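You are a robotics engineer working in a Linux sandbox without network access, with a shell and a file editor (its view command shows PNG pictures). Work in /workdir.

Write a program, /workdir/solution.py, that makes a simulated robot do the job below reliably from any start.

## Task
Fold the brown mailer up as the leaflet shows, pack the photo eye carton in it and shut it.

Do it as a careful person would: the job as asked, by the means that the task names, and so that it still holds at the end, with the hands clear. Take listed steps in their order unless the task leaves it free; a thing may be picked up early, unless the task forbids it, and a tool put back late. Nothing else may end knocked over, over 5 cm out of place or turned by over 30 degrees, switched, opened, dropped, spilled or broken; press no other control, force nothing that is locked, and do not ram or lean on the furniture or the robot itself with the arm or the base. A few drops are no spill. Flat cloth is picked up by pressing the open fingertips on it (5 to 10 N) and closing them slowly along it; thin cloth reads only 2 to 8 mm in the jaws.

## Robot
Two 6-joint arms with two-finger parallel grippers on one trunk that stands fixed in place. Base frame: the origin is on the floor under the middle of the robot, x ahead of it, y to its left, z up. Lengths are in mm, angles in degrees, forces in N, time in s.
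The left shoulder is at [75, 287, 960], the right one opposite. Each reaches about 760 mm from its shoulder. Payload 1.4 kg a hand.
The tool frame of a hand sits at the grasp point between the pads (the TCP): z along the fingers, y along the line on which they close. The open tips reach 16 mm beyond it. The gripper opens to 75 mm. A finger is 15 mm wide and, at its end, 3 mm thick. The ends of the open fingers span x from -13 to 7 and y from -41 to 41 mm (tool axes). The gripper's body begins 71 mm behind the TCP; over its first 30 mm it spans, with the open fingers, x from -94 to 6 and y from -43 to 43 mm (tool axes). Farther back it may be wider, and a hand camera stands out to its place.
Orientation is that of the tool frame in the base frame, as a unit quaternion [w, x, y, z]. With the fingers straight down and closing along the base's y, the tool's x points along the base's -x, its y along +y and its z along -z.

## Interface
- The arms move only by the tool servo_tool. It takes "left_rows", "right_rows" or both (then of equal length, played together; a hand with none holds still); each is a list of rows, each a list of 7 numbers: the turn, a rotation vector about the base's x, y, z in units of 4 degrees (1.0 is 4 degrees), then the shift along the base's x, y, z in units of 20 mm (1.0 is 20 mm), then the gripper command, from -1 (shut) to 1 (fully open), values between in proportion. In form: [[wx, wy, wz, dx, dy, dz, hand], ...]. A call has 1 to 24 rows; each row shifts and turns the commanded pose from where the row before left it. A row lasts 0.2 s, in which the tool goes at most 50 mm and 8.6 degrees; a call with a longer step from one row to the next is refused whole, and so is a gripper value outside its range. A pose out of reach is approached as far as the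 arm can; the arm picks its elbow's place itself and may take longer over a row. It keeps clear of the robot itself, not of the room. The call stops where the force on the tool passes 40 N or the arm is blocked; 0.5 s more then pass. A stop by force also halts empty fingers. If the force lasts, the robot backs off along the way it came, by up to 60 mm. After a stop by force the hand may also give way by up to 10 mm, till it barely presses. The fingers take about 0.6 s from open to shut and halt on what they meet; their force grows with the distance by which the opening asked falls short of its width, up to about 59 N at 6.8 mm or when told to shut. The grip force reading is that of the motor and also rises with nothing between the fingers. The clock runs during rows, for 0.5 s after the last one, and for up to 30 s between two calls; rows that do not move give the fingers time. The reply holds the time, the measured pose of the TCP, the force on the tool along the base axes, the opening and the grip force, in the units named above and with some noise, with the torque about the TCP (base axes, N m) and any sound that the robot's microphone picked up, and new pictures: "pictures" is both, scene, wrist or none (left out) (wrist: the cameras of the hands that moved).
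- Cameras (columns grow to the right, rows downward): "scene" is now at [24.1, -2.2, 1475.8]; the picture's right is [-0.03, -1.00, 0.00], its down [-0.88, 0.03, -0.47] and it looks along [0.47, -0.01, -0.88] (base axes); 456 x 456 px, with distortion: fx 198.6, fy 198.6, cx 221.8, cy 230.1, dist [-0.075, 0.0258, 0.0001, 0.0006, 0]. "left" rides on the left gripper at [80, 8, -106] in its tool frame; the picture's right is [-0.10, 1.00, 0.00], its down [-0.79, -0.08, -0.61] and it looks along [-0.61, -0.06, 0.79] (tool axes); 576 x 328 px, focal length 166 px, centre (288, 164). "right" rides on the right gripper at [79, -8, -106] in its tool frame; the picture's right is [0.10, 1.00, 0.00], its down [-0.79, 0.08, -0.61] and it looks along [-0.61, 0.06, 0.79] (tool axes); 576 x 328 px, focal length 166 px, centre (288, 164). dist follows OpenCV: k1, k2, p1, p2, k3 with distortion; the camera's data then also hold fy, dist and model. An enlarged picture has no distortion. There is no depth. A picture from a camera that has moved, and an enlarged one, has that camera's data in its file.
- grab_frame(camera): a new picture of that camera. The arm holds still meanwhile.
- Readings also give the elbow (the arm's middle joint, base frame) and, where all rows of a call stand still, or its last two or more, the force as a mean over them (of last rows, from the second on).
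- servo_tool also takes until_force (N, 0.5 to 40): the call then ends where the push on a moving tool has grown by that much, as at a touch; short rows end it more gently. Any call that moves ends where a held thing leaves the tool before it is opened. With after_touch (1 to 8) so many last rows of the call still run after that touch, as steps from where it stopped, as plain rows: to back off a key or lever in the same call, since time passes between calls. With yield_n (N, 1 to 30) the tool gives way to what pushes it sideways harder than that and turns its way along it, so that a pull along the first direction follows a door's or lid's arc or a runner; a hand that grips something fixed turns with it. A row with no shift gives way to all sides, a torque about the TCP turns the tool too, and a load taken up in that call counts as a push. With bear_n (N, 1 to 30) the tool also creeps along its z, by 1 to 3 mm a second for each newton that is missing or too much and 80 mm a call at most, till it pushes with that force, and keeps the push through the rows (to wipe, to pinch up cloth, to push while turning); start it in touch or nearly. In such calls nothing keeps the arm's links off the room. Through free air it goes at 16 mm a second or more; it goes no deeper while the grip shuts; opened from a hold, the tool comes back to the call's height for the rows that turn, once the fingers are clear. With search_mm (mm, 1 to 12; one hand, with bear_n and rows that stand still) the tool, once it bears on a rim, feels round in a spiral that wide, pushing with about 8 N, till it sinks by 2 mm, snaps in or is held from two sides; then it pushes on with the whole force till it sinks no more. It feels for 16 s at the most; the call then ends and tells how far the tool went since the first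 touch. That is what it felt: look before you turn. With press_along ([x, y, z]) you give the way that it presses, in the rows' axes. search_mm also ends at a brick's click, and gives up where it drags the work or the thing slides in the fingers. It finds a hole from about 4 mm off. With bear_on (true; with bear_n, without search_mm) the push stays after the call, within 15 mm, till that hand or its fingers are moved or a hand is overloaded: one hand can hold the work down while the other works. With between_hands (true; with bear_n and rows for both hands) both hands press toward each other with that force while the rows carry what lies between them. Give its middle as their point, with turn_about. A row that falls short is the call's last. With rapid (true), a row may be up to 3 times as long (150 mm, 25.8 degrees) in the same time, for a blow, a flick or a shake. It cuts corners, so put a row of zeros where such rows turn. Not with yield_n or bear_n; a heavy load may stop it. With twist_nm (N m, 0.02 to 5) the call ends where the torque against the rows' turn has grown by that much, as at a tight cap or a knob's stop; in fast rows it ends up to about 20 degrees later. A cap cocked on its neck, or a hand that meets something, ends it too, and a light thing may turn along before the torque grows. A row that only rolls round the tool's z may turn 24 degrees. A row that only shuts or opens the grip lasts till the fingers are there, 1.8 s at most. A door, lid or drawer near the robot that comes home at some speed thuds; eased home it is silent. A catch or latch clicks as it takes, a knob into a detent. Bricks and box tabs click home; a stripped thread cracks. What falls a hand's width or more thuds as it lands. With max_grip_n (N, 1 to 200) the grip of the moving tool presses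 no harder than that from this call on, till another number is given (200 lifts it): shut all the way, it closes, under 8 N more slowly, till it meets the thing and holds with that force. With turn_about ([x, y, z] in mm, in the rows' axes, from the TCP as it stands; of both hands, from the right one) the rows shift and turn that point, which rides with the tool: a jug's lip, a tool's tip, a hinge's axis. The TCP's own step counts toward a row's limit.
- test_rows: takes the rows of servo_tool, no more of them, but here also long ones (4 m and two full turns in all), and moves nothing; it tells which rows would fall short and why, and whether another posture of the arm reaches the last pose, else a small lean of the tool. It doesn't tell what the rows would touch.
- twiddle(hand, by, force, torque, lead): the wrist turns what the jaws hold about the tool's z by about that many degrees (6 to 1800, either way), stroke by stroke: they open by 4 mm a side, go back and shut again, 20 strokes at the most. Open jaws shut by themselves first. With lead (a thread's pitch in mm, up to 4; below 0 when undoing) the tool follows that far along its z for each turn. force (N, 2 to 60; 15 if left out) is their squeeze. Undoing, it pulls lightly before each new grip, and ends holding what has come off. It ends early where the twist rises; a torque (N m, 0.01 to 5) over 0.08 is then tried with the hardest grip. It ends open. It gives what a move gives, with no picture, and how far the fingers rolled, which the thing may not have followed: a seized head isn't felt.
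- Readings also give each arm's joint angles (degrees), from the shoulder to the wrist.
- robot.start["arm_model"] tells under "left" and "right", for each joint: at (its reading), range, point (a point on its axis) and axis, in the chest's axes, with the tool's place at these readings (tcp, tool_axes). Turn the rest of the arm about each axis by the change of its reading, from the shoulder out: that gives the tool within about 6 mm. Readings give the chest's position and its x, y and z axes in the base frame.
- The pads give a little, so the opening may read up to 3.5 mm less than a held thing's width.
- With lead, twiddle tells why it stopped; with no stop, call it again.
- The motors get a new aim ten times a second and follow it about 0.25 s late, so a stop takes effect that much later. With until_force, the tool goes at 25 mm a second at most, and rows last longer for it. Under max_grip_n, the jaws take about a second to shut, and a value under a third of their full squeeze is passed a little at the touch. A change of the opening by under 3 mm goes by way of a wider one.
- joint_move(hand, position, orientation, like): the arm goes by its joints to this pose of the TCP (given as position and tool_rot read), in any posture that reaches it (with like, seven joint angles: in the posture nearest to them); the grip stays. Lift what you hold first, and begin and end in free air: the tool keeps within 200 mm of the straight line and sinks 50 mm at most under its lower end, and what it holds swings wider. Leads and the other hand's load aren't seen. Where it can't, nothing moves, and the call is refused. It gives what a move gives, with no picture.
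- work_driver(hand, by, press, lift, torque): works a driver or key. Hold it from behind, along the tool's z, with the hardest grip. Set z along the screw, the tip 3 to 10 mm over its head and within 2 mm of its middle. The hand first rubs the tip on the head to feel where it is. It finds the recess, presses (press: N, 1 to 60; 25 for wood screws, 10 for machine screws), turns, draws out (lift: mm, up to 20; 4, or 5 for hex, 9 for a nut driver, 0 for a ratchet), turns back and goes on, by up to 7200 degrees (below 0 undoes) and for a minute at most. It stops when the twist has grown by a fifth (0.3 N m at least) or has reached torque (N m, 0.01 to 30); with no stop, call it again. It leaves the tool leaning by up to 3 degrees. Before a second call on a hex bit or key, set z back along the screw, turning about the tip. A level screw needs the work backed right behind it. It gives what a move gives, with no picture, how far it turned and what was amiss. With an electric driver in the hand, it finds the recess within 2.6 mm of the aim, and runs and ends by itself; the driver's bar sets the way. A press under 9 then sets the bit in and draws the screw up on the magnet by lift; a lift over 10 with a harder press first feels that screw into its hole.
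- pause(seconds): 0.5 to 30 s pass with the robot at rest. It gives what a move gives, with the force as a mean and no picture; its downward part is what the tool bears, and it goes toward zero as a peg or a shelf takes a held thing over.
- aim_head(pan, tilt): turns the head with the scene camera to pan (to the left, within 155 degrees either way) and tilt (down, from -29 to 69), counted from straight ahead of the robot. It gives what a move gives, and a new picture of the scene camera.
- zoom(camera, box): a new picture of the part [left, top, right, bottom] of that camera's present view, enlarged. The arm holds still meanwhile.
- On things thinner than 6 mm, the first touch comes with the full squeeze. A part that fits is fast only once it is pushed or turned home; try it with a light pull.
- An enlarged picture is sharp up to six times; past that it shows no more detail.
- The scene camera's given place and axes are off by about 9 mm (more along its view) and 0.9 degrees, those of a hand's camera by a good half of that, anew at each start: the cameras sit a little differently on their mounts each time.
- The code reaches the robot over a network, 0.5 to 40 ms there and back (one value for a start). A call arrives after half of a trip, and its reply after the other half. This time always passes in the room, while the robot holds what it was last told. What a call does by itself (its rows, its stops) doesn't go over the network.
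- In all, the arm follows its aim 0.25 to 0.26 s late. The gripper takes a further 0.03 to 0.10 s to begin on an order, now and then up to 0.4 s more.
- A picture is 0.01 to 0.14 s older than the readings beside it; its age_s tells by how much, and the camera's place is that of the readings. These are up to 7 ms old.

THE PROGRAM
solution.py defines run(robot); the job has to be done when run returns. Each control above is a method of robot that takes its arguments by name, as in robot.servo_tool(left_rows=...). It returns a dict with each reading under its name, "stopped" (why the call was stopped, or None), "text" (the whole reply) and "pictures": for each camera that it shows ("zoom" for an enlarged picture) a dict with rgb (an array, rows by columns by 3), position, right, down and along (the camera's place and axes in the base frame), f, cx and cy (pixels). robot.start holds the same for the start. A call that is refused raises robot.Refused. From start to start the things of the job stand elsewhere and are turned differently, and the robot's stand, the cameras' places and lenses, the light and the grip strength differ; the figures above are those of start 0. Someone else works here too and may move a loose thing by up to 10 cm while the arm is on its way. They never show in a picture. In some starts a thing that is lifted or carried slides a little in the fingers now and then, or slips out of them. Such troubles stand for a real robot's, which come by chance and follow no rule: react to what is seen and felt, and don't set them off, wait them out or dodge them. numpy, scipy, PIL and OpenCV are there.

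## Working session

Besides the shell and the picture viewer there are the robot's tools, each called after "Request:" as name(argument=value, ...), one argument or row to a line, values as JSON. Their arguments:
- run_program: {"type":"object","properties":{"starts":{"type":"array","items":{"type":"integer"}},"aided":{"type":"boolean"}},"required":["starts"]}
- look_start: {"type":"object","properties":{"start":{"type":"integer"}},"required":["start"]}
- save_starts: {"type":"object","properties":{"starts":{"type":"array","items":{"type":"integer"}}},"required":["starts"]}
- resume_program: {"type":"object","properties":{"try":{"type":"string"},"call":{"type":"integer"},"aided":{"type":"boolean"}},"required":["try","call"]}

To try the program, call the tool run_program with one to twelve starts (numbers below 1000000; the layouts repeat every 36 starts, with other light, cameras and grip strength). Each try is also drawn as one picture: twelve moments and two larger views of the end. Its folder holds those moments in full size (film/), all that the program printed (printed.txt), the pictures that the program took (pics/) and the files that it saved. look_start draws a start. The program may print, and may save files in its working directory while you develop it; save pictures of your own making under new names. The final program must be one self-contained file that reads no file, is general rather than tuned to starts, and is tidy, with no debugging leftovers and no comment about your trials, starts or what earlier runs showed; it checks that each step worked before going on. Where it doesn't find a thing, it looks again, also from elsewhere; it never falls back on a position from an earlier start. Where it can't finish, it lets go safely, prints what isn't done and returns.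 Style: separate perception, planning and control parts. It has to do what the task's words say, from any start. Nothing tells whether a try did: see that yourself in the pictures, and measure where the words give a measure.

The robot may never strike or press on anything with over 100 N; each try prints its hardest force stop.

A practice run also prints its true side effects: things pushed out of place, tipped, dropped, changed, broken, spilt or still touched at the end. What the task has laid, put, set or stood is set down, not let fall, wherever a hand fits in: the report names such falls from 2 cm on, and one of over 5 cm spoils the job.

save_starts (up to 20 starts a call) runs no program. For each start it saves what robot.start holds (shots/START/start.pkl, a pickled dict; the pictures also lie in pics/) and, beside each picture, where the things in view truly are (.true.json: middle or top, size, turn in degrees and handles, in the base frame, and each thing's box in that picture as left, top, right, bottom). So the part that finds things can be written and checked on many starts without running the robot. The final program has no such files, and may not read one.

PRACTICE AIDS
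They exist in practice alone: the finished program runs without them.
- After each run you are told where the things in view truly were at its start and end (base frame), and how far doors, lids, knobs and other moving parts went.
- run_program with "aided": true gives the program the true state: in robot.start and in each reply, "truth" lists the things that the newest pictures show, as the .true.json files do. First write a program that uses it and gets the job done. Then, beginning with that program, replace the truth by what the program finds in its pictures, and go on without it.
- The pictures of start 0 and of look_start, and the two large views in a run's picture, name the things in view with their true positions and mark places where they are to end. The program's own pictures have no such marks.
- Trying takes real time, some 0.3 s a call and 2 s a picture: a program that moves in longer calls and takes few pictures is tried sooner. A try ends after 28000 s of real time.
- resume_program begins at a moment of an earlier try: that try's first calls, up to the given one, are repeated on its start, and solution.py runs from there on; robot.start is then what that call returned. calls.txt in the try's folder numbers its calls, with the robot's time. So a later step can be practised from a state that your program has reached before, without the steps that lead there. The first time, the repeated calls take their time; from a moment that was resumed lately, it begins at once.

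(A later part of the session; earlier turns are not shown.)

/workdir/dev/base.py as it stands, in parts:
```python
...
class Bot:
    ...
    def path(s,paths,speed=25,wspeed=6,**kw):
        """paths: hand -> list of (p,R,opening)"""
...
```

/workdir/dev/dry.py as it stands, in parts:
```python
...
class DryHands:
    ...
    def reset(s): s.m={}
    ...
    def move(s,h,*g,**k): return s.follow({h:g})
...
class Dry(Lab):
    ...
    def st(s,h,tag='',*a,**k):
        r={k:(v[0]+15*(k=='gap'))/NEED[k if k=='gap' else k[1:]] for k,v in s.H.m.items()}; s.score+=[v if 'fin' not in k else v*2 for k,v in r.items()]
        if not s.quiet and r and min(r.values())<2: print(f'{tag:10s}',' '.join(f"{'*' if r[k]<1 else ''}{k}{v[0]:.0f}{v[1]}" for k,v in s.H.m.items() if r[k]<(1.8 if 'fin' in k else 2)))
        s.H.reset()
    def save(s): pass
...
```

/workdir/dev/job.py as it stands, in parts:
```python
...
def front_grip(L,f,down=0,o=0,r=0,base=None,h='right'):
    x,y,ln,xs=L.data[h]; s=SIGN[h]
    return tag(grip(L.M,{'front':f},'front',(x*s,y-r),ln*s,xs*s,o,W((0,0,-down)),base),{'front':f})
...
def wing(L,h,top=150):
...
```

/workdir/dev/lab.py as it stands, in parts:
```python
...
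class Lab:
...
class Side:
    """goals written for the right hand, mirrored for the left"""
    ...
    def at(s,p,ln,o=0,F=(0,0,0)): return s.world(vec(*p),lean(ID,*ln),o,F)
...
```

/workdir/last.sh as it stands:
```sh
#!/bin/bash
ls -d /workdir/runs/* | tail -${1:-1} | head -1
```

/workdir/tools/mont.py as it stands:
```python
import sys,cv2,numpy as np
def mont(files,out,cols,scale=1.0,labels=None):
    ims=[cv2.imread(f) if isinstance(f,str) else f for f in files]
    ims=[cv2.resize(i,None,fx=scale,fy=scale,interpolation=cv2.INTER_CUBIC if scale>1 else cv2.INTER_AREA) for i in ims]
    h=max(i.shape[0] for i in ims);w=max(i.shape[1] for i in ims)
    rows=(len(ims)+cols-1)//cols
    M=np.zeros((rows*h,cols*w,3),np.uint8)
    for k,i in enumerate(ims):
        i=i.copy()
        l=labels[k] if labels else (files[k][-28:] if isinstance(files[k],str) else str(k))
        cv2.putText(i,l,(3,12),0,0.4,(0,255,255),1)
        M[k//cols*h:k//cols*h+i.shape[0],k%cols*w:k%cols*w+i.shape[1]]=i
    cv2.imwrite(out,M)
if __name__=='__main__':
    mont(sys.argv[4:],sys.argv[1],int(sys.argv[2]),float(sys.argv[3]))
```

```bash
cd /workdir && cat dev/lab.py && cat show.sh && cat solution.py && cat /tmp/t.py
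```

```text
import sys,pickle,glob,os,time,builtins
import sol
from sol import *
np.set_printoptions(precision=1,suppress=True,linewidth=200)
_f=[]
def print(*a,**k):
    if not _f: _f.append(open('log.txt','w') if os.getcwd()!='/workdir' else sys.stdout)
    builtins.print(*a,**k,file=_f[0],flush=True)
sol.print=print
TN={'left outer wall':'left outer','left wall top':'left top','left inner wall':'left inner','right outer wall':'right outer','right wall top':'right top','right inner wall':'right inner','front wall':'front','back wall':'back','lid':'lid','tuck flap':'flap','left lid wing':'left wing','right lid wing':'right wing','left front ear':'left front ear','right front ear':'right front ear','left back ear':'left back ear','right back ear':'right back ear'}
AB=dict(zip(TN.values(),'Lo Lt Li Ro Rt Ri F B lid flap Lw Rw LF RF LB RB'.split()))
def truth(r): return {t['name']:t for t in r.get('truth',[])}
def tangles(r):
    T=truth(r); return {a:T['brown mailer '+k]['now'] for k,a in TN.items() if 'brown mailer '+k in T}
def tplace(r):
    T=truth(r); m=T.get('brown mailer')
    if m is None: return None
    A=[(0,0)];B=[m['centre'][:2]]
    for k,v in(('left outer wall',(-93,0)),('right outer wall',(93,0)),('front wall',(0,-56.5)),('back wall',(0,56.5))):
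        t=T.get('brown mailer '+k)
        if t: A.append(v);B.append(t['pivot'][:2])
    A=np.array(A,float);B=np.array(B,float); a=A-A.mean(0);b=B-B.mean(0)
    y=np.radians(m['yaw']); s=(a[:,0]*b[:,1]-a[:,1]*b[:,0]).sum()+4000*np.sin(y); c=(a*b).sum()+4000*np.cos(y)
    yaw=np.degrees(np.arctan2(s,c)); return Place(*(B.mean(0)-turn(EZ,yaw)[:2,:2]@A.mean(0)),yaw)
def extra(r): return [l for l in r['text'].split('\n') if not l.startswith(('left_','right_','chest','head','time','left joints','right joints','stops so far'))]
def fa(a): return ' '.join(f'{AB[k]}={v:.0f}' for k,v in a.items() if abs(v)>1.5)
class Rob:
    """counts calls"""
    def __init__(s,robot,n=0): s._r=robot; s.n=n; s.start=robot.start; s.Refused=robot.Refused; s.last=robot.start
    def __getattr__(s,k):
        f=getattr(s._r,k)
        def g(**a):
            r=f(**a); s.n+=1; s.last=r
            if k=='servo_tool':
                e=extra(r)
                with open('kin.txt','a') as fk:
                    for h in HANDS: fk.write(' '.join(map(str,[SIGN[h],*r[h+'_joint angles'],*r[h+'_position'],*r[h+'_tool_rot'],*r['chest position'],*np.ravel(r['chest axes'])]))+'\n')
                if r['stopped'] or e: print(f'   #{s.n} !',r['stopped'],*[x[:150] for x in e])
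            return r
        return g
def W(f=(0,0,0),m=(0,0,0),arm=(0,0,0)):
    f=np.array(f,float); return f if len(f)==6 else np.r_[f,np.array(m,float)+np.cross(arm,f)]
_follow=Hands.follow
def follow(s,paths,**k):
    for h in HANDS: s.goal[h]=s.goal[h]._replace(force=W(s.goal[h].force))
    return _follow(s,{h:[g if g.force is None else g._replace(force=W(g.force)) for g in p] for h,p in paths.items()},**k)
Hands.follow=follow
class Lab:
    def __init__(s,robot,run=None,n=0):
        s.rob=Rob(robot,n); s.angles={}; s.data={}
        if run is None:
            s.H=Hands(s.rob); s.M=tplace(robot.start); s.scene=View(robot.start['pictures']['scene'])
        else:
            d,s.M,s.scene,s.angles,s.data=pickle.load(open(glob.glob(f'/workdir/runs/{run}*/state{n}.pkl')[0],'rb'))
            s.H=Hands.__new__(Hands); s.H.__dict__.update(d); s.H.robot=s.rob
        old=Arm.readings
        def readings(a,tip,rot):
            q,m=old(a,tip,rot)
            if m<0 and s.rob.n!=s.warned: s.warned=s.rob.n; print('   IK!',a.sign,s.M.local(tip),q,f'{m:.1f}')
            return q,m
        s.warned=-1; Arm.readings=readings
    def save(s):
        d=dict(s.H.__dict__); d.pop('robot'); pickle.dump((d,s.M,s.scene,s.angles,s.data),open(f'state{s.rob.n}.pkl','wb')); print('== saved',s.rob.n)
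    def take(s,r,move):
        s.angles.update(tangles(r)); P=tplace(r)
        if P is not None:
            s.P=P; s.tilt=truth(r)['brown mailer'].get('tilt')
            if move: s.M=P
        return P
    def zoom(s,p=(0,0,40),size=330,move=False):
        P=s.M.world(p); u,v=s.scene.pixels(P); h=size/2*s.scene.focal[0]/s.scene.depth(P)
        r=s.rob.zoom(camera='scene',box=[int(u-h),int(v-h),int(u+h),int(v+h)]); s.take(r,move); return r
    def st(s,h,tag='',cam=None,finger=0,move=False):
        H=s.H; t=''
        if cam:
            r=s.zoom(move=move) if cam=='z' else s.rob.grab_frame(camera=h if cam=='w' else cam); P=s.take(r,move)
            t=fa(s.angles)+(f' | dM {s.M.local(P.origin)[:2]} {wrap(P.yaw-s.M.yaw):.1f} t{s.tilt}' if P else '')
        p,R=H.pose(h); g=H.goal[h]
        print(f'#{s.rob.n}',tag,h[0],s.M.local(p+finger*R[:,1]*H.opening(h)/2),'e',(p-g.tip)@s.M.rot,f'{np.linalg.norm(to_rotvec(R@g.rot.T)):.0f}d o{H.opening(h):.0f} gap{s.gap():.0f} F',(np.array(H.reply[h+'_ft_force'])@s.M.rot).round(),t)
    def hold(s,h,p,b,x,F=(0,0,-20),o=0,up=30):
        H=s.H; H.move(h,s.G((p[0],p[1],up),b,x,o,(0,0,0)),speed=25); H.settle(h,2); H.move(h,s.G((p[0],p[1],3)),speed=8)
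        f=H.arms[h].bearable(H.goal[h],W(s.M.rot@vec(*F))); H.move(h,Goal(force=f)); s.st(h,f'hold {f[:3]@s.M.rot}')
    def lift(s,h,dz=35):
        H=s.H; H.move(h,Goal(force=NO_FORCE),Goal(H.goal[h].tip+EZ*dz))
    def gap(s): return ball_gap(*[arm_balls(s.H.arms[h],Goal(*s.H.pose(h))) for h in HANDS])
    def G(s,p=None,back=None,x=None,o=None,F=None,finger=0):
        R=None if back is None else s.M.rot@axes(-vec(*back),vec(*x))
        tip=None if p is None else s.M.world(p)
        if finger: tip=tip-finger*R[:,1]*o/2
        return Goal(tip,R,o,None if F is None else s.M.rot@vec(*F))
    def calibrate(s):
        H=s.H; R0=axes(-EZ,-EX); park={'left':vec(230,480,930),'right':vec(250,-450,930)}
        H.follow({h:[Goal(park[h],R0,0)] for h in HANDS},speed=35)
        for h in HANDS:
            a=H.arms[h]; c=s.M.world((0,20,0)); rad=unit((c-a.shoulder)*[1,1,0]); tan=np.cross(EZ,rad); r0=(c-a.shoulder)@rad
            for out,side,roll,dr,dt,z in((30,0,0,0,0,120),(12,25,70,-40,-50,70),(45,0,85,30,60,70),(12,-25,-70,-40,50,70),(45,0,-85,30,-60,70),(10,0,0,-30,0,50)):
                R=axes(-EZ+rad*np.tan(np.radians(out))+tan*np.tan(np.radians(side)),-rad)@turn(EZ,roll)
                p=c+rad*(np.clip(r0+dr,330,460 if out<20 else 560)-r0)+tan*dt+EZ*z
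                H.move(h,Goal(p,R),speed=35,spin=7); H.move(h,Goal())
                v,mount=H.hand_view(h); C=locate_camera(v,s.M)
                if C is None: print('cal fail'); continue
                W=np.linalg.inv(np.linalg.cholesky(C+np.diag(vec(.5,.5,.4,.09,.09,.08)**2)))
                chi=a.learn(Sighting(H.joints(h),H.lead(h),mount,v.position,v.rot,W))
            print(h,a.errors,f'{chi:.1f}')
            H.move(h,Goal(p+EZ*100),Goal(park[h],R0),speed=35)

class Off:
    """offline checks"""
    G=Lab.G
    def __init__(s,x=342,y=111,yaw=-88.5):
        s.M=Place(x,y,yaw); s.arms={h:Arm(h,(60,-300*SIGN[h],960)) for h in HANDS}
        for a in s.arms.values(): a.errors=a.errors*0
    def chk(s,gl,gr,angles=None,skip=()):
        B=[arm_balls(s.arms[h],g) if g else None for h,g in zip(HANDS,(gl,gr))]; t=''
        for h,g,b in zip(HANDS,(gl,gr),B):
            if g is None: continue
            u=(b[0]-vec(534,293,730))@turn(EZ,-39); lf=np.maximum(-u[:,1]*.81+u[:,2]*.59,np.abs(u[:,0])-210)-b[1]
            t+=f'{h[0]}: lim{b[2]:4.0f} stand{b[3]:4.0f} leaf{lf.min():4.0f} '
            if angles is not None:
                keep=np.array([NAMES[int(i)] not in skip for i in GRID[:,0]]); P=s.M.world(card_points(angles))[keep]; d=hand_gap(g,P); far=np.linalg.norm(P-g.tip,axis=1)>12; d[~far]=99
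                t+=f'card{d.min():4.0f} {NAMES[int(GRID[keep][d.argmin(),0])]:15s}'
        if gl and gr: t+=f' gap{ball_gap(*B):4.0f}'
        return t

def _drag(s,T,pts):
    H=s.H; M0=s.M; R={}
    for h in HANDS:
        rad=unit((M0.world(pts[h])-H.arms[h].shoulder)*[1,1,0]); R[h]=axes(-EZ+rad*.17,-SIGN[h]*EY)
    H.follow({h:[Goal(M0.world(pts[h])+EZ*150,R[h],0),Goal(M0.world(pts[h])+EZ*20)] for h in HANDS},speed=35)
    H.follow({h:[Goal(M0.world(pts[h])),Goal(force=-7*EZ)] for h in HANDS},speed=8)
    way=[Place(*(M0.values()+(T.values()-M0.values())*u)) for u in np.linspace(0,1,5)]
    H.follow({h:[Goal(P.world(pts[h]),force=-7*EZ+6*unit(T.world(pts[h])-M0.world(pts[h]))) for P in way] for h in HANDS},speed=8)
    s.M=T
    H.follow({h:[Goal(force=NO_FORCE),Goal(H.tip(h)+EZ*60)] for h in HANDS},speed=15)
    s.st('left','dragged','z',move=True); print(s.M.values())
Lab.drag=_drag
def _flick(s,h,edge,d,x,N=16,o0=64,o1=56,r0=-1.8,r1=28,name=None):
    H=s.H; d=vec(*d,0); P=vec(*edge,3)-d*71
    def g(r,o,dz=0,F=0):
        u=cos(r)*d+sin(r)*EZ; return s.G(P+d*max(0,69-o)+u*o/2+EZ*dz,cos(r)*EZ-sin(r)*d,x,o,(0,0,-F))
    H.move(h,g(r0,75,70),g(r0,75,12),speed=35); H.settle(h,1.2); H.move(h,g(r0,75),g(r0,75,0,N),speed=5)
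    H.move(h,g(r0,o0,0,N),Goal(),Goal()); s.st(h,f'shut g{H.reply[h+"_grasp_force"]}')
    H.move(h,*[g(r0+(r1-r0)*u**1.5,o0+(o1-o0)*u,0,N) for u in np.linspace(0,1,16)[1:]]); s.st(h,f'rolled g{H.reply[h+"_grasp_force"]}','w')
    H.move(h,g(r1,o1,0,8)._replace(opening=o1+8),Goal(force=NO_FORCE),g(r1,75,15),g(0,75,60)); s.st(h,'flicked','w',move=True)
Lab.flick=_flick
def elastic(a): return min(a,0.4*a+7.2)
def fsign(back,x,d): return 1 if axes(-vec(*back),vec(*x))[:,1]@vec(*d)>0 else -1

def frame(M,angles,name,roll=0,about=93):
    """world pose of a panel's flat coordinates; roll>0 lifts the side away from X=about"""
    rot,sh=panel_poses(angles)[name]; T=turn(EY,roll*np.sign(about)); c=vec(about,0,0)
    return M.rot@T@rot, M.world(c+T@(sh-c))
def pinch(fr,name,spot,lean,xs,o=0,F=None):
    """tip at spot; back = outward turned by lean toward 'along' (=outward x EZ); tool x = xs*along"""
    rot,sh=fr; out=vec(*PANELS[name].outward,0); al=np.cross(EZ,out)
    back=out*cos(lean)+al*sin(lean)
    return Goal(sh+rot@vec(*spot,0),rot@axes(-back,al*xs),o,F)
def _chk(s,tag=''):
    H=s.H; B=[arm_balls(H.arms[h],H.goal[h]._replace(force=W(H.goal[h].force))) for h in HANDS]
    return ' '.join(f'{h[0]}:lim{b[2]:.0f},st{b[3]:.0f}' for h,b in zip(HANDS,B))
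Lab.chk=_chk
def wristF(L,h):
    """lateral force from the leads of joints 4,5 (friction not removed)"""
    H=L.H; q=H.joints(h); A=H.arms[h]; tau=np.radians(H.lead(h))*A.STIFFNESS*1000; R=H.pose(h)[1]
    return np.linalg.solve((A.levers(q)[3:5]@R)[:,:2],tau[3:5])@R[:,:2].T@L.M.rot
def tilted(M,roll=0,h=0,about=62):
    """world rot,shift of the mailer frame: front hinge lifted by h at X=about, far edge on table"""
    T=turn(EY,roll)@turn(EX,-np.degrees(h/321)); c=vec(about,-56.5,0)
    return M.rot@T, M.world(c+EZ*h-T@c)
def fr2(base,angles,name):
    rot,sh=panel_poses(angles)[name]; return base[0]@rot, base[1]+base[0]@sh
def seen(L,names):
    T=truth(L.rob.last); return ' '.join(f"{AB[TN[k]]}{L.M.local(T['brown mailer '+k]['centre'])}" for k in names if 'brown mailer '+k in T)
def family(name):
    out=[name]
    for n in NAMES:
        if PANELS[n].parent in out: out.append(n)
    return out
FINE=np.vstack([RIM[:,:3],GRID])
def push(M,angles,name,spot,R,F=0,o=0,clear=0,group=None,fs=0):
    """finger behind the outer face of a panel, just touching it"""
    rot,sh=frame(M,angles,name); n=rot[:,2]; tip=sh+rot@vec(*spot,-1.5)-fs*R[:,1]*o/2
    rows=FINE[np.isin(FINE[:,0],[NAMES.index(k) for k in (group or family(name))])]
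    P=M.world(card_points(angles,rows,-1.5))
    face=np.array([tip+R@vec(x,fs*o/2+y,0) for x in(-8,7) for y in ((-3,3) if not fs else (0,3*fs))])
    tip=tip-n*((face-sh)@n+1.5).max()
    for k in range(60):
        if hand_gap(Goal(tip,R,o),P).min()>=-.3: break
        tip=tip-n
    return Goal(tip-n*clear,R,o,n*F)
def hand_pts(o=0):
    P=[]
    for d in (0,10,20,30,45,60,75,87):
        for x in np.linspace(7,-8-d,2+int(d//12)):
            for s in (-1,1): P.append((x,s*(o/2+3+.32*d),-d))
    for d in (87,110,135,160):
        for x in np.linspace(7,-94,7):
            for y in np.linspace(-48,48,7):
                if d==87 or abs(y)>47 or x>6 or x<-93: P.append((x,y,-d))
    for x in (25,45,65): P.append((x,0,-140))
    P+=[(x,y,z) for x in(70,100) for y in(-5,22) for z in(-112,-145)]+[(x,y,z) for x in(70,100) for y in(-22,) for z in(-112,-145)]
    return np.array(P,float)
def ear_path(M,side,wall,a,tilt=45,r=22,o=60,tw=0):
    """straddle path; u outward from ear hinge, v inward of wall"""
    rot,sh=frame(M,{wall:a},wall); s=SIGN[side]; t=PANELS[wall].outward[1]
    U,V,Rr=rot@vec(s,0,0),rot[:,2],rot@vec(0,t,0); O=sh+rot@vec(90*s,56.5*t,0)
    R=axes(-(U*sin(tilt)+Rr*cos(tilt)),Rr-U)
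    R=turn(Rr,tw)@R
    def g(u,v1,o=o,r=r): return Goal(O+U*u+V*(v1-o/2)+Rr*r,R,o,NO_FORCE)
    return g
def ori(M,az,el,roll):
    """back vector: azimuth az from -X toward +Y, elevation el; roll 0: tool x toward -Y, roll -90: toward +X"""
    b=vec(-cos(el)*cos(az),cos(el)*sin(az),sin(el)); t=turn(EZ,-az)@vec(0,-1,0)
    return M.rot@axes(-b,t)@turn(EZ,roll+az)
def lean(M,bx,by,head):
    """tool whose back leans by bx, by degrees toward +X, +Y; tool x heads to angle head in the mailer frame"""
    b=unit(vec(np.tan(np.radians(bx)),np.tan(np.radians(by)),1))
    return M.rot@from_rotvec(unit(np.cross(EZ,b))*np.degrees(np.arccos(b[2])))@axes(-EZ,vec(cos(head),sin(head),0))
EARWAY=[(44,-14),(40,12),(22,32),(-5,38),(-28,26),(-38,9)]
def ear_at(M,side,wall,a,u,v,R,r=20):
    rot,sh=frame(M,{wall:a},wall); s=SIGN[side]; t=PANELS[wall].outward[1]
    return Goal(sh+rot@vec((90+u)*s,(56.5+r)*t,v),R,0,NO_FORCE)
def resync(L,h):
    H=L.H; t,R,o=H.command[h]; x,y,z,w=Rotation.from_matrix(R).as_quat(); a=H.read_pose(h)[0]; q=H.arms[h].inverse(t,R)[0]
    H.reply=H.robot.joint_move(hand=h,position=list(map(float,t-R@TIP)),orientation=[float(v) for v in(w,x,y,z)],like=[float(v) for v in np.insert(q,2,0)])
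    print('resync',h,(H.read_pose(h)[0]-a)@L.M.rot,H.lead(h),extra(H.reply))
def grip(M,angles,name,spot,ang,xs,o=0,F=NO_FORCE,base=None):
    """back vector lies in the panel, turned by ang from its outward direction toward +z x outward"""
    return pinch(frame(M,angles,name) if base is None else fr2(base,angles,name),name,spot,ang,xs,o,F)
class Side:
    """goals written for the right hand, mirrored for the left"""
    def __init__(s,M,hand): s.M=M; s.flip=vec(SIGN[hand],1,1)
    def world(s,tip,rot,o,F=(0,0,0)):
        return Goal(s.M.world(s.flip*tip),s.M.rot@(s.flip[:,None]*rot*vec(1,s.flip[0],1)),o,W(s.M.rot@(s.flip*vec(*F))))
    def at(s,p,ln,o=0,F=(0,0,0)): return s.world(vec(*p),lean(ID,*ln),o,F)
    def on(s,name,angles,spot,ln,o=0,F=(0,0,0)):
        rot,sh=panel_poses(angles)[name]; return s.world(sh+rot@vec(*spot),lean(ID,*ln),o,F)
    def grip(s,name,angles,spot,ang,xs,o=0,F=(0,0,0)):
        g=pinch(panel_poses(angles)[name],name,spot,ang,xs); return s.world(g.tip,g.rot,o,F)
ID=Place(0,0,0)
Lab.dry=False
Lab.expect=lambda s,*a,**k: None

class Tagged(np.ndarray):
    def __array_finalize__(s,o): s.angles=None
    def __reduce__(s): return np.asarray(s).__reduce__()
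def tag(g,angles):
    t=np.array(g.tip).view(Tagged); t.angles=dict(angles); return g._replace(tip=t)
#!/bin/bash
cd /workdir; D=$(./last.sh); tail -${1:-60} $D/log.txt | cut -c1-${W:-200}; tail -5 $D/printed.txt | cut -c1-200
F=$(ls $D/pics/*zoom.png 2>/dev/null | tail -${4:-12}); [ -n "$F" ] && python3 tools/mont.py v/a.png ${2:-4} ${3:-0.75} $F; true
import sys; sys.path.insert(0,'/workdir/dev')
from job import *
def run(robot):
    L=Lab(robot,'077',284); H=L.H
    latch(L,'right'); L.save()
import sys; sys.path.insert(0,'/workdir/dev')
from dry import *
from job import *
A={'back':85,'front':90}; A.update({f'{h} {n}':90 for h in HANDS for n in ('outer','top','inner','front ear','back ear')})
L=Dry(388,110,-91,153,A,step=20); L.data['left']=(50,-82,36,1); L.H.move('left',front_grip(L,90,h='left')); L.H.move('right',Side(L.M,'right').at((90,-6,90),(0,-17,-90),35)); L.H.reset()
pack(L,(555,-199),130); wing(L,'right'); L.plan['left wing']=75; flap(L,'right'); shut(L,'right')
```

```bash
cd /workdir && cat src/b_card.py src/e_plan.py && cat dev/dry.py
```

```text
# ---------------------------------------------------------------------------- model: the card
# The mailer's frame lies under the middle of its floor: x to its right, y toward its lid.

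HALF = 1.5
Panel = namedtuple('Panel', 'parent hinge outward outline')


def mirrored(outline):
    return [(-x, y) for x, y in outline[::-1]]


def flipped(outline):
    return [(x, -y) for x, y in outline[::-1]]


def cut_pattern():
    """The panels of the flat blank, each with the crease that joins it to its parent."""
    def whole(half):
        return half + mirrored(half)

    def band(half):
        return half + flipped(half)

    panels = {
        'floor': Panel(None, (0, 0), (0, 1), whole([(93, -56.5), (93, 56.5)])),
        'front': Panel('floor', (0, -56.5), (0, -1), whole(
            [(0.01, -98.3), (5.5, -99.8), (9.5, -103.8), (11, -109.3), (90, -109.3), (90, -56.5)])),
        'back': Panel('floor', (0, 56.5), (0, 1), whole([(90, 56.5), (90, 109.4)])),
        'lid': Panel('back', (0, 109.4), (0, 1), whole([(82.4, 109.4), (82.4, 218.7)])),
        'flap': Panel('lid', (0, 218.7), (0, 1), whole(
            [(77.2, 218.7), (77.2, 243), (74.5, 254), (66.5, 262.2), (56, 265)]))}
    ear = [(90, 59.5), (138.3, 59.5), (142.3, 63.5), (142.3, 91.3), (117, 105.3), (90, 107.3)]
    wing = [(82.4, 112.3), (89, 113.3), (96, 117.3), (104, 124), (112, 133.5), (119, 144.5),
            (125.8, 158), (125.8, 196.3), (82.4, 211.8)]
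    outer = band([(93, -56.5), (99, -57.8), (146, -57.8)])
    top = band([(146, -53.6), (153, -53.4)])
    inner = band([(153, -53.4), (204, -50.6), (204, -39.5), (206.7, -38), (206.7, -21), (204, -19.5)])
    for side in HANDS:
        for name, parent, x, outline in (
                ('front ear', 'front', 90, flipped(ear)), ('back ear', 'back', 90, ear),
                ('wing', 'lid', 82.4, wing), ('outer', 'floor', 93, outer),
                ('top', side + ' outer', 146, top), ('inner', side + ' top', 153, inner)):
            panels[f'{side} {name}'] = Panel(parent, (x * SIGN[side], 0), (SIGN[side], 0),
                                             outline if side == 'right' else mirrored(outline))
    return panels


PANELS = cut_pattern()
NAMES = list(PANELS)
SLOTS = [[(s * x, t * y) for x, y in ((84.5, 17.8), (89, 17.8), (89, 41.3), (84.5, 41.3))]
         for s in (1, -1) for t in (1, -1)]


def panel_poses(angles):
    """For each panel (rot, shift), which take its flat mid-plane points to the mailer's frame."""
    poses = {'floor': (np.eye(3), vec(0, 0, HALF))}
    for name in NAMES[1:]:
        panel = PANELS[name]
        rot, shift = poses[panel.parent]
        fold = turn((panel.outward[1], -panel.outward[0], 0), angles.get(name, 0.0))
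        hinge = vec(*panel.hinge, 0)
        poses[name] = rot @ fold, shift + rot @ (hinge - fold @ hinge)
    return poses


def crease_length(name):
    panel = PANELS[name]
    ends = [p for p in np.array(panel.outline) if abs((p - panel.hinge) @ panel.outward) < 0.1]
    return np.ptp(np.array(ends) @ vec(panel.outward[1], panel.outward[0]))


def rest_angle(peak):
    """The angle to which a crease springs back once it has been folded this far."""
    return 0.6 * max(peak - 18, 0)


def crease_moment(name, angle, peak=0):
    """The moment in N mm that holds a crease at this angle."""
    return 0.009 * crease_length(name) * (angle - rest_angle(max(peak, angle)))


def rim_samples(step=4.0):
    """Rows of (panel, x, y, outward x, outward y, joined panel or -1) along all outlines."""
    outlines = [np.array(PANELS[name].outline, np.float32) for name in NAMES]
    loops = [(i, loop, 1) for i, loop in enumerate(outlines)]
    loops += [(0, np.array(slot, np.float32), -1) for slot in SLOTS]
    rows = []
    for index, loop, sense in loops:
        sense *= np.sign(cv2.contourArea(loop, True))
        for a, b in zip(loop, np.roll(loop, -1, 0)):
            length = np.linalg.norm(b - a)
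            if length < 5:
                continue
            along = (b - a) / length
            outward = sense * vec(along[1], -along[0])
            count = max(1, int((length - 2) / step))
            for share in (np.arange(count) + 0.5) / count:
                point = a + along * (1 + share * (length - 2))
                probe = tuple(map(float, point + 0.5 * outward))
                joined = [i for i, other in enumerate(outlines)
                          if i != index and cv2.pointPolygonTest(other, probe, False) > 0]
                rows.append((index, *point, *outward, joined[0] if joined else -1))
    return np.array(rows)


RIM = rim_samples()


# ---------------------------------------------------------------------------------- planning

Goal = namedtuple('Goal', 'tip rot opening force', defaults=(None,) * 4)
STAND = 150.0


def card_grid(step=9.0):
    """Rows of (panel, x, y) that cover the blank."""
    rows = [RIM[::2, :3]]
    for index, name in enumerate(NAMES):
        outline = np.array(PANELS[name].outline, np.float32)
        (x0, y0), (x1, y1) = outline.min(0), outline.max(0)
        rows.append([(index, x, y) for x in np.arange(x0 + 3.5, x1, step) for y in np.arange(y0 + 3.5, y1, step)
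                     if cv2.pointPolygonTest(outline, (float(x), float(y)), False) > 0])
    return np.vstack(rows)


GRID = card_grid()


def card_points(angles, rows=GRID, lift=0.0):
    """Where these rows of (panel, x, y) lie in the mailer's frame."""
    poses = panel_poses(angles)
    rots, shifts = (np.array([poses[name][k] for name in NAMES]) for k in (0, 1))
    index = rows[:, 0].astype(int)
    return np.einsum('kij,kj->ki', rots[index], np.c_[rows[:, 1:3], np.full(len(rows), lift)]) + shifts[index]


def hand_gap(goal, points):
    """About how far each point is from the fingers, the gripper's body and the camera."""
    x, y, z = ((points - goal.tip) @ goal.rot).T
    depth, aside = -z, np.abs(y) - goal.opening / 2
    finger = np.max([-depth, depth - 90, x - 7, 0.71 * (-x - 8 - depth), -aside, 0.95 * (aside - 3 - 0.32 * depth)], 0)
    body = np.max([85 - depth, depth - 190, x - 7, -x - 94, np.abs(y) - 48], 0)
    camera = np.max([np.abs(depth - 130) - 18, -x, x - 100, np.abs(y) - 22], 0)
    return np.min([finger, body, camera], 0)


def arm_balls(arm, goal):
    """The balls of an arm at a goal, and its margin to the joint limits and to the robot's stand."""
    q, margin = arm.readings(goal.tip, goal.rot)
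    centres, radii = arm.spheres(q + arm.errors[:6])
    lead = q + arm.give(q, NO_FORCE if goal.force is None else goal.force)
    aimed = arm.spheres(lead)[0]
    room = np.maximum(aimed[:, 0] - STAND, aimed[:, 2] - 910) - radii
    return centres + arm.errors[12:15], radii, min(margin, (lead - Arm.LOW).min(), (Arm.HIGH - lead).min()), room.min()


def ball_gap(first, second):
    return (np.linalg.norm(first[0][:, None] - second[0], axis=2) - first[1][:, None] - second[1]).min()
from lab import *
import lab
def leaf_gap(B,d):
    n=B[0][:,:2].sum(1)/2**.5-d-405; s=(B[0][:,0]-B[0][:,1])/2**.5
    return (np.maximum(-n*.81+(B[0][:,2]-730)*.59,s-450)-B[1]).min()
def gaps(goal,points):
    x,y,z=((points-goal.tip)@goal.rot).T; depth,aside=-z,np.abs(y)-goal.opening/2
    finger=np.max([-depth,depth-90,x-7,.71*(-x-8-depth),-aside,.95*(aside-3-.32*depth)],0)
    body=np.max([85-depth,depth-190,x-7,-x-94,np.abs(y)-45],0); camera=np.max([np.abs(depth-130)-18,-x,x-100,np.abs(y)-22],0)
    return finger,np.minimum(body,camera)
class DryHands:
    def __init__(s,L,d,step):
        s.L=L; s.d=d; s.step=step; s.arms={h:Arm(h,(60,-300*SIGN[h],960)) for h in HANDS}
        for a in s.arms.values(): a.errors=a.errors*0
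        R0=axes(-EZ,-EX); s.goal={'left':Goal(vec(230,480,930),R0,0,NO_FORCE),'right':Goal(vec(250,-450,930),R0,0,NO_FORCE)}
        s.B={h:arm_balls(s.arms[h],s.goal[h]) for h in HANDS}; s.reset(); s.jump=set(HANDS); s.worst={}
    def reset(s): s.m={}
    def note(s,k,v,w=''):
        if v<s.m.get(k,(1e9,))[0]: s.m[k]=(v,w)
    def follow(s,paths,**k):
        for i in range(max(map(len,paths.values()))):
            ends={h:Goal(*(o if n is None else n for o,n in zip(s.goal[h],p[min(i,len(p)-1)]))) for h,p in paths.items()}
            ends={h:g._replace(force=W(g.force)) for h,g in ends.items()}
            n=1 if s.jump&set(paths) else max(Hands.pieces(s.goal[h],e,s.step,s.step) for h,e in ends.items()); s.jump-=set(paths)
            a0=dict(s.L.plan); a1={}
            for h,p in paths.items(): a1.update(getattr(p[min(i,len(p)-1)].tip,'angles',None) or {})
            for u in np.arange(1,n+1)/n:
                s.L.plan.update({k:a0.get(k,0)+(v-a0.get(k,0))*u for k,v in a1.items()})
                for h,e in ends.items():
                    a=s.goal[h]; g=Goal(a.tip+(e.tip-a.tip)*u,blend(a.rot,e.rot,u) if n>1 else e.rot,a.opening+(e.opening-a.opening)*u,a.force+(e.force-a.force)*u)
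                    B=s.B[h]=arm_balls(s.arms[h],g); q=s.arms[h].readings(g.tip,g.rot)[0]; j=np.minimum(q-Arm.LOW,Arm.HIGH-q)
                    s.note(h[0]+'lim',B[2],f'j{j.argmin()+1}' if j.min()<B[2]+8 else 'far'); s.note(h[0]+'st',B[3]); s.note(h[0]+'leaf',leaf_gap(B,s.d))
                    if s.L.full:
                        pts=g.tip+hand_pts(g.opening)@g.rot.T; far=np.linalg.norm(pts-g.tip,axis=1)>50+g.opening/2; on=pts[:,:2].sum(1)/2**.5>s.d-10
                        s.note(h[0]+'low',min([99,*(pts[far&on,2]-730),*(B[0][:14,2]-B[1][:14]-730)]))
                        P,names=s.L.cloud(); fg,dd=gaps(g,P); fg[np.linalg.norm(P-g.tip,axis=1)<14+g.opening/2]=99
                        db=(np.linalg.norm(P[::3,None]-B[0][:14],axis=2)-B[1][:14]).min(1); dd[::3]=np.minimum(dd[::3],db)
                        s.note(h[0]+'card',dd.min(),AB.get(NAMES[names[dd.argmin()]],'fl')); s.note(h[0]+'fin',fg.min()+8,AB.get(NAMES[names[fg.argmin()]],'fl'))
                s.note('gap',ball_gap(*s.B.values()))
            s.goal.update(ends)
        return True
    def move(s,h,*g,**k): return s.follow({h:g})
    def settle(s,*a,**k): return 0
    def tip(s,h): return s.goal[h].tip
    def pose(s,h): return s.goal[h][:2]
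    def opening(s,h): return s.goal[h].opening
NEED={'lim':12,'st':20,'leaf':25,'low':8,'card':8,'fin':3,'gap':10}
class Dry(Lab):
    dry=True
    def __init__(s,x,y,yaw,d=153,angles={},full=True,quiet=False,step=30):
        s.M=Place(x,y,yaw); s.full=full; s.quiet=quiet; s.H=DryHands(s,d,step); s.plan=dict(angles); s.angles=s.plan; s.skip=(); s.score=[]; s.data={}; s._c=None
    def cloud(s):
        key=(tuple(s.plan.items()),s.skip,tuple(s.M.values()))
        if s._c is None or s._c[0]!=key:
            rows=GRID[~np.isin(GRID[:,0],[NAMES.index(k) for k in s.skip])]; s._c=key,s.M.world(card_points(s.plan,rows if len(rows) else GRID[:1]))-EZ*500*(len(rows)==0),(rows if len(rows) else GRID[:1])[:,0].astype(int)
        return s._c[1:]
    def expect(s,angles={},skip=()): s.plan.update(angles); s.skip=tuple(skip)
    def st(s,h,tag='',*a,**k):
        r={k:(v[0]+15*(k=='gap'))/NEED[k if k=='gap' else k[1:]] for k,v in s.H.m.items()}; s.score+=[v if 'fin' not in k else v*2 for k,v in r.items()]
        if not s.quiet and r and min(r.values())<2: print(f'{tag:10s}',' '.join(f"{'*' if r[k]<1 else ''}{k}{v[0]:.0f}{v[1]}" for k,v in s.H.m.items() if r[k]<(1.8 if 'fin' in k else 2)))
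        s.H.reset()
    def save(s): pass
    def chk(s): return ''
    def value(s): return -np.log(np.exp(-3*np.minimum(s.score,4)).sum())/3
def tune(f,x0,sd,n=150,seed=0):
    """f(x) -> value; simple hill climb"""
    rng=np.random.default_rng(seed); x=vec(*x0); sd=vec(*sd); v=f(x)
    for k in range(n):
        y=x+sd*rng.normal(size=len(x))*(rng.random(len(x))<.6)*(1-.8*k/n); w=f(y)
        if w>v: v,x=w,y
    return v,x
```

```bash
cd /workdir && cat > solution.py <<'E'
import sys; sys.path.insert(0,'/workdir/dev')
from job import *
def run(robot):
    L=Lab(robot,'076',230); H=L.H
    L.st('left','start','z'); wing(L,'left'); L.save()
E
cat > /tmp/t.py <<'E'
import sys; sys.path.insert(0,'/workdir/dev')
from dry import *
from job import *
A={'back':85,'front':90}; A.update({f'{h} {n}':90 for h in ['left'] for n in ('outer','top','inner','front ear','back ear')})
L=Dry(395,5,-67,153,A,step=20); L.data['right']=(62,-82,36,1); L.H.move('right',front_grip(L,90)); L.H.move('left',Side(L.M,'left').at((90,-6,90),(0,-17,-90),35)); L.H.reset()
wing(L,'left')
E
python3 /tmp/t.py; cat src/f_ctl.py
```

```text
behind wing lcard11flap


# ----------------------------------------------------------------------------------- control

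class Hands:
    """Moves the fingertips along true paths in spite of soft, sticky joints."""

    def __init__(self, robot):
        self.robot, self.reply = robot, robot.start
        self.arms, self.command, self.goal = {}, {}, {}
        for hand in HANDS:
            points = robot.start['arm_model'][hand]['point']
            self.arms[hand] = Arm(hand, vec(*points[0][:2], points[1][2]) + robot.start['chest position'])
            self.restart(hand, self.opening(hand))

    def restart(self, hand, opening):
        """Take the present pose as the command, as the robot does at the start and after a stop."""
        self.command[hand] = *self.read_pose(hand), opening
        self.goal[hand] = Goal(*self.pose(hand), opening, NO_FORCE)

    def read_pose(self, hand):
        w, x, y, z = self.reply[hand + '_tool_rot']
        rot = Rotation.from_quat([x, y, z, w]).as_matrix()
        return self.reply[hand + '_position'] + rot @ TIP, rot

    def joints(self, hand):
        """The joint readings, refined by the finer reading of the tip's place."""
        arm, q = self.arms[hand], np.delete(self.reply[hand + '_joint angles'], 2)
        levers = np.radians(arm.levers(q))
        return q + levers @ np.linalg.solve(levers.T @ levers + 4 * np.eye(3), self.read_pose(hand)[0] - arm.forward(q)[0])

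    def lead(self, hand):
        return self.arms[hand].inverse(*self.command[hand][:2])[0] - self.joints(hand)

    def pose(self, hand):
        return self.arms[hand].true_pose(self.joints(hand), self.lead(hand))

    def tip(self, hand):
        return self.pose(hand)[0]

    def opening(self, hand):
        return self.reply[hand + '_opening']

    def send(self, steps, **options):
        """Play lists of (joint command, opening), one list for each hand and all of one length."""
        poses = {hand: [self.command[hand]] for hand in steps}
        for step in zip(*steps.values()):
            ends = {hand: (*self.arms[hand].forward(np.clip(q, Arm.LOW + 0.5, Arm.HIGH - 0.5)), opening)
                    for hand, (q, opening) in zip(steps, step)}
            count = max(self.pieces(poses[hand][-1], ends[hand], 44, 8) for hand in steps)
            for hand in steps:
                (tip0, rot0, open0), (tip1, rot1, open1) = poses[hand][-1], ends[hand]
                poses[hand] += [(tip0 + (tip1 - tip0) * s, blend(rot0, rot1, s), open0 + (open1 - open0) * s)
                                for s in np.arange(1, count + 1) / count]
        total = len(next(iter(poses.values()))) - 1
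        for first in range(0, total, 24):
            batch = {hand: path[first:first + 25] for hand, path in poses.items()}
            rows = {hand + '_rows': [self.row(a, b) for a, b in zip(path, path[1:])] for hand, path in batch.items()}
            self.reply = self.robot.servo_tool(**rows, pictures='none', **options)
            for hand, path in batch.items():
                self.command[hand] = path[-1]
            if self.reply['stopped'] or 'would meet' in self.reply['text']:
                for hand in HANDS:
                    self.restart(hand, self.command[hand][2])
                return False
        return True

    @staticmethod
    def pieces(start, end, length, angle):
        return int(np.ceil(max(np.linalg.norm(end[0] - start[0]) / length,
                               np.linalg.norm(to_rotvec(end[1] @ start[1].T)) / angle, 1)))

    @staticmethod
    def row(start, end):
        shift = end[0] - end[1] @ TIP - start[0] + start[1] @ TIP
        return [*map(float, to_rotvec(end[1] @ start[1].T) / 4), *map(float, shift / 20),
                float(np.clip(end[2] / 37.5 - 1, -1, 1))]

    def follow(self, paths, speed=20, spin=6, **options):
        """Run through lists of goals; the command leads each joint by its friction and its load."""
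        steps = {hand: [] for hand in paths}
        last = {hand: self.arms[hand].readings(*self.pose(hand))[0] for hand in paths}
        for index in range(max(map(len, paths.values()))):
            ends = {hand: Goal(*(old if new is None else new
                                 for old, new in zip(self.goal[hand], path[min(index, len(path) - 1)])))
                    for hand, path in paths.items()}
            count = max(max(self.pieces(self.goal[hand], end, speed, spin),
                            int(np.linalg.norm((end.force - self.goal[hand].force)[:3]) / 4))
                        for hand, end in ends.items())
            for hand, end in ends.items():
                arm, start = self.arms[hand], self.goal[hand]
                for s in np.arange(1, count + 1) / count:
                    q, _ = arm.readings(start.tip + (end.tip - start.tip) * s, blend(start.rot, end.rot, s))
                    force = start.force + (end.force - start.force) * s
                    lead = (arm.friction(q, force) + Arm.PLAY) * np.tanh((q - last[hand]) / 0.12)
                    lead += arm.give(q, force)
                    steps[hand].append((q + lead, start.opening + (end.opening - start.opening) * s))
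                    last[hand] = q
                self.goal[hand] = end
        return self.send(steps, **options)

    def move(self, hand, *goals, **options):
        return self.follow({hand: goals}, **options)

    def settle(self, hand, tolerance=1.2, tries=4):
        """In free air, work off the error that the joints' friction has left."""
        arm, goal = self.arms[hand], self.goal[hand]
        for attempt in range(tries + 1):
            tip, rot = self.pose(hand)
            error = np.linalg.norm(goal.tip - tip)
            if error < tolerance or attempt == tries:
                return error
            q = self.joints(hand)
            missing = arm.readings(goal.tip, goal.rot)[0] - arm.readings(tip, rot)[0]
            load, friction = arm.give(q, goal.force), arm.friction(q, goal.force)
            lead, way = self.lead(hand) - load, np.sign(missing)
            start = np.where(lead * way > 0.6 * friction, np.minimum(lead * way, 1.5 * friction), 0.85 * friction)
            lead = np.where(np.abs(missing) > 0.08, missing + way * start, 0.5 * lead)
            self.send({hand: [(q + lead + load, goal.opening)]})

    def hand_view(self, hand):
        """A picture of the hand's camera, and the camera's nominal pose on the tool."""
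        view = View(self.robot.grab_frame(camera=hand)['pictures'][hand])
        tip, rot = self.read_pose(hand)
        mount = (view.position - tip) @ rot, rot.T @ view.rot
        view.position, view.rot = self.arms[hand].camera_pose(self.joints(hand), self.lead(hand), mount)
        return view, mount
```

Request:
resume_program(
  try="runs/076_start14",
  call=230,
  aided=true,
)

```text
start 14: the program ran to its end; ended at 326 s after 12 calls; force stops 0; side effects: mailer front is still touched; picture: runs/079_start14/film.png
truly, at the start (base frame, mm): brown mailer middle [382.0, 86.0, 731.0], turned -81.0 degrees; photo eye carton middle [549.0, -175.0, 743.0], turned 117.0 degrees; brown mailer inside top [386.0, 86.0, 733.0], turned -81.0 degrees; brown mailer left front ear middle [283.0, 185.0, 731.0], turned to -0.0 degrees (shut 90.0, open 0.0); brown mailer front wall middle [301.0, 72.0, 731.0], turned to 0.0 degrees (shut 90.0, open 0.0); brown mailer left outer wall middle [363.0, 204.0, 731.0], turned to -0.0 degrees (shut 90.0, open 0.0); brown mailer left wall top middle [358.0, 233.0, 731.0], turned to 0.0 degrees (shut 90.0, open 0.0); brown mailer left inner wall middle [353.0, 262.0, 731.0], turned to 0.0 degrees (shut 90.0, open 0.0); brown mailer left back ear middle [444.0, 212.0, 731.0], turned to 0.0 degrees (shut 90.0, open 0.0); brown mailer back wall middle [465.0, 99.0, 731.0], turned to -0.0 degrees (shut 90.0, open 0.0); brown mailer right front ear middle [321.0, -41.0, 731.0], turned to -0.0 degrees (shut 90.0, open 0.0); brown mailer right outer wall middle [402.0, -33.0, 731.0], turned to -0.0 degrees (shut 90.0, open 0.0); brown mailer left lid wing middle [529.0, 212.0, 731.0], turned to 0.0 degrees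 (shut 90.0, open 0.0); brown mailer right wall top middle [407.0, -62.0, 731.0], turned to 0.0 degrees (shut 90.0, open 0.0); brown mailer right back ear middle [482.0, -14.0, 731.0], turned to 0.0 degrees (shut 90.0, open 0.0); brown mailer lid middle [545.0, 112.0, 731.0], turned to -0.0 degrees (shut 90.0, open 0.0)
truly, at the end (base frame, mm): brown mailer middle [386.0, 16.0, 736.0], turned -63.0 degrees; photo eye carton middle [555.0, -199.0, 743.0], turned 130.0 degrees; brown mailer inside top [390.0, 17.0, 737.0], turned -63.0 degrees; brown mailer right front ear middle [381.0, -115.0, 756.0], turned to -14.6 degrees (shut 90.0, open 0.0); brown mailer left lid wing middle [362.0, 115.0, 841.0], turned to 8.8 degrees (shut 90.0, open 0.0); brown mailer front wall middle [335.0, -11.0, 759.0], turned to 91.0 degrees (shut 90.0, open 0.0); brown mailer right outer wall middle [440.0, -91.0, 734.0], turned to 1.9 degrees (shut 90.0, open 0.0); brown mailer left wall top middle [344.0, 94.0, 790.0], turned to 83.9 degrees (shut 90.0, open 0.0); brown mailer right wall top middle [454.0, -118.0, 735.0], turned to 0.7 degrees (shut 90.0, open 0.0); brown mailer right lid wing middle [456.0, -64.0, 839.0], turned to 1.1 degrees (shut 90.0, open 0.0); brown mailer left outer wall middle [343.0, 98.0, 764.0], turned to 89.5 degrees (shut 90.0, open 0.0); brown mailer left inner wall middle [346.0, 92.0, 765.0], turned to 95.3 degrees (shut 90.0, open 0.0); brown mailer right inner wall middle [467.0, -144.0, 736.0], turned to 0.8 degrees (shut 90.0, open 0.0); brown mailer right back ear middle [491.0, -59.0, 762.0], turned to -12.2 degrees (shut 90.0, open 0.0); brown mailer left front ear middle [317.0, 81.0, 760.0], turned to 89.5 degrees (shut 90.0, open 0.0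); brown mailer lid middle [411.0, 26.0, 840.0], turned to 23.9 degrees (shut 90.0, open 0.0)
truly, parts that move: brown mailer left front ear turns from 90 (shut) to 0 (open) degrees: -0 at the start, -0 to 89.5 on the way, 89.5 at the end; brown mailer front wall turns from 90 (shut) to 0 (open) degrees: 0 at the start, 0 to 91.2 on the way, 91 at the end; brown mailer left outer wall turns from 90 (shut) to 0 (open) degrees: -0 at the start, -0 to 89.5 on the way, 89.5 at the end; brown mailer left wall top turns from 90 (shut) to 0 (open) degrees: 0 at the start, 0 to 84.5 on the way, 83.9 at the end; brown mailer left inner wall turns from 90 (shut) to 0 (open) degrees: 0 at the start, 0 to 95.3 on the way, 95.3 at the end; brown mailer left back ear turns from 90 (shut) to 0 (open) degrees: 0 at the start, 0 to 89.5 on the way, 89.5 at the end; brown mailer back wall turns from 90 (shut) to 0 (open) degrees: -0 at the start, -0 to 91.5 on the way, 91.5 at the end; brown mailer right front ear turns from 90 (shut) to 0 (open) degrees: -0 at the start, -14.7 to -0 on the way, -14.6 at the end
```

```bash
cd /workdir && rm -f v/a.png; W=190 ./show.sh 30 3 0.7 6
```

```text
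#231 start l [-88.   -6.3  19.6] e [-2.  -0.3 -0.4] 0d o40 gap51 F [-4. -1.  0.] Lo=90 Lt=84 Li=95 B=84 LF=90 RF=-15 LB=89 RB=-12 F=90 | dM [-3.3 -1. ] 0.8 t0
#233 behind wing l [-106.    98.9   89.4] e [ 0.5 -1.  -1.5] 1d o0 gap169 F [-0. -0.  2.] 
#235 55 l [-102.8   48.4   98.8] e [3.4 3.7 3.7] 1d o0 gap137 F [-1.  7. -0.] Lo=90 Lt=84 Li=95 Ro=3 B=92 Lw=2 LF=90 RF=-15 LB=90 RB=-12 F=91 lid=5 | dM [-20.6   0.7] 4.2 t4
#237 110 l [-65.3  43.5 114.6] e [14.3  9.8 18.6] 5d o0 gap75 F [0. 5. 2.] Lo=90 Lt=84 Li=95 Ro=3 B=92 LF=90 RF=-15 LB=90 RB=-12 F=91 lid=23 flap=2 | dM [-16.3   0.6] 3.3 t3
#239 wing in l [-42.6  54.  112.9] e [16.8  9.5 17.7] 5d o0 gap34 F [-5. -1.  3.] Lo=90 Lt=84 Li=95 Ro=2 B=92 LF=90 RF=-15 LB=90 RB=-12 F=89 lid=35 flap=5 | dM [-15.8   1.3] 3.2 t2
#242 wing rest l [-143.1    1.8  129. ] e [ 6.9 11.8  9. ] 3d o0 gap135 F [2. 3. 2.] Lo=90 Lt=84 Li=95 Ro=2 B=92 Lw=9 LF=90 RF=-15 LB=90 RB=-12 F=91 lid=35 flap=5 | dM [-16.2  -0.6] 3.9 t3
== saved 242
```

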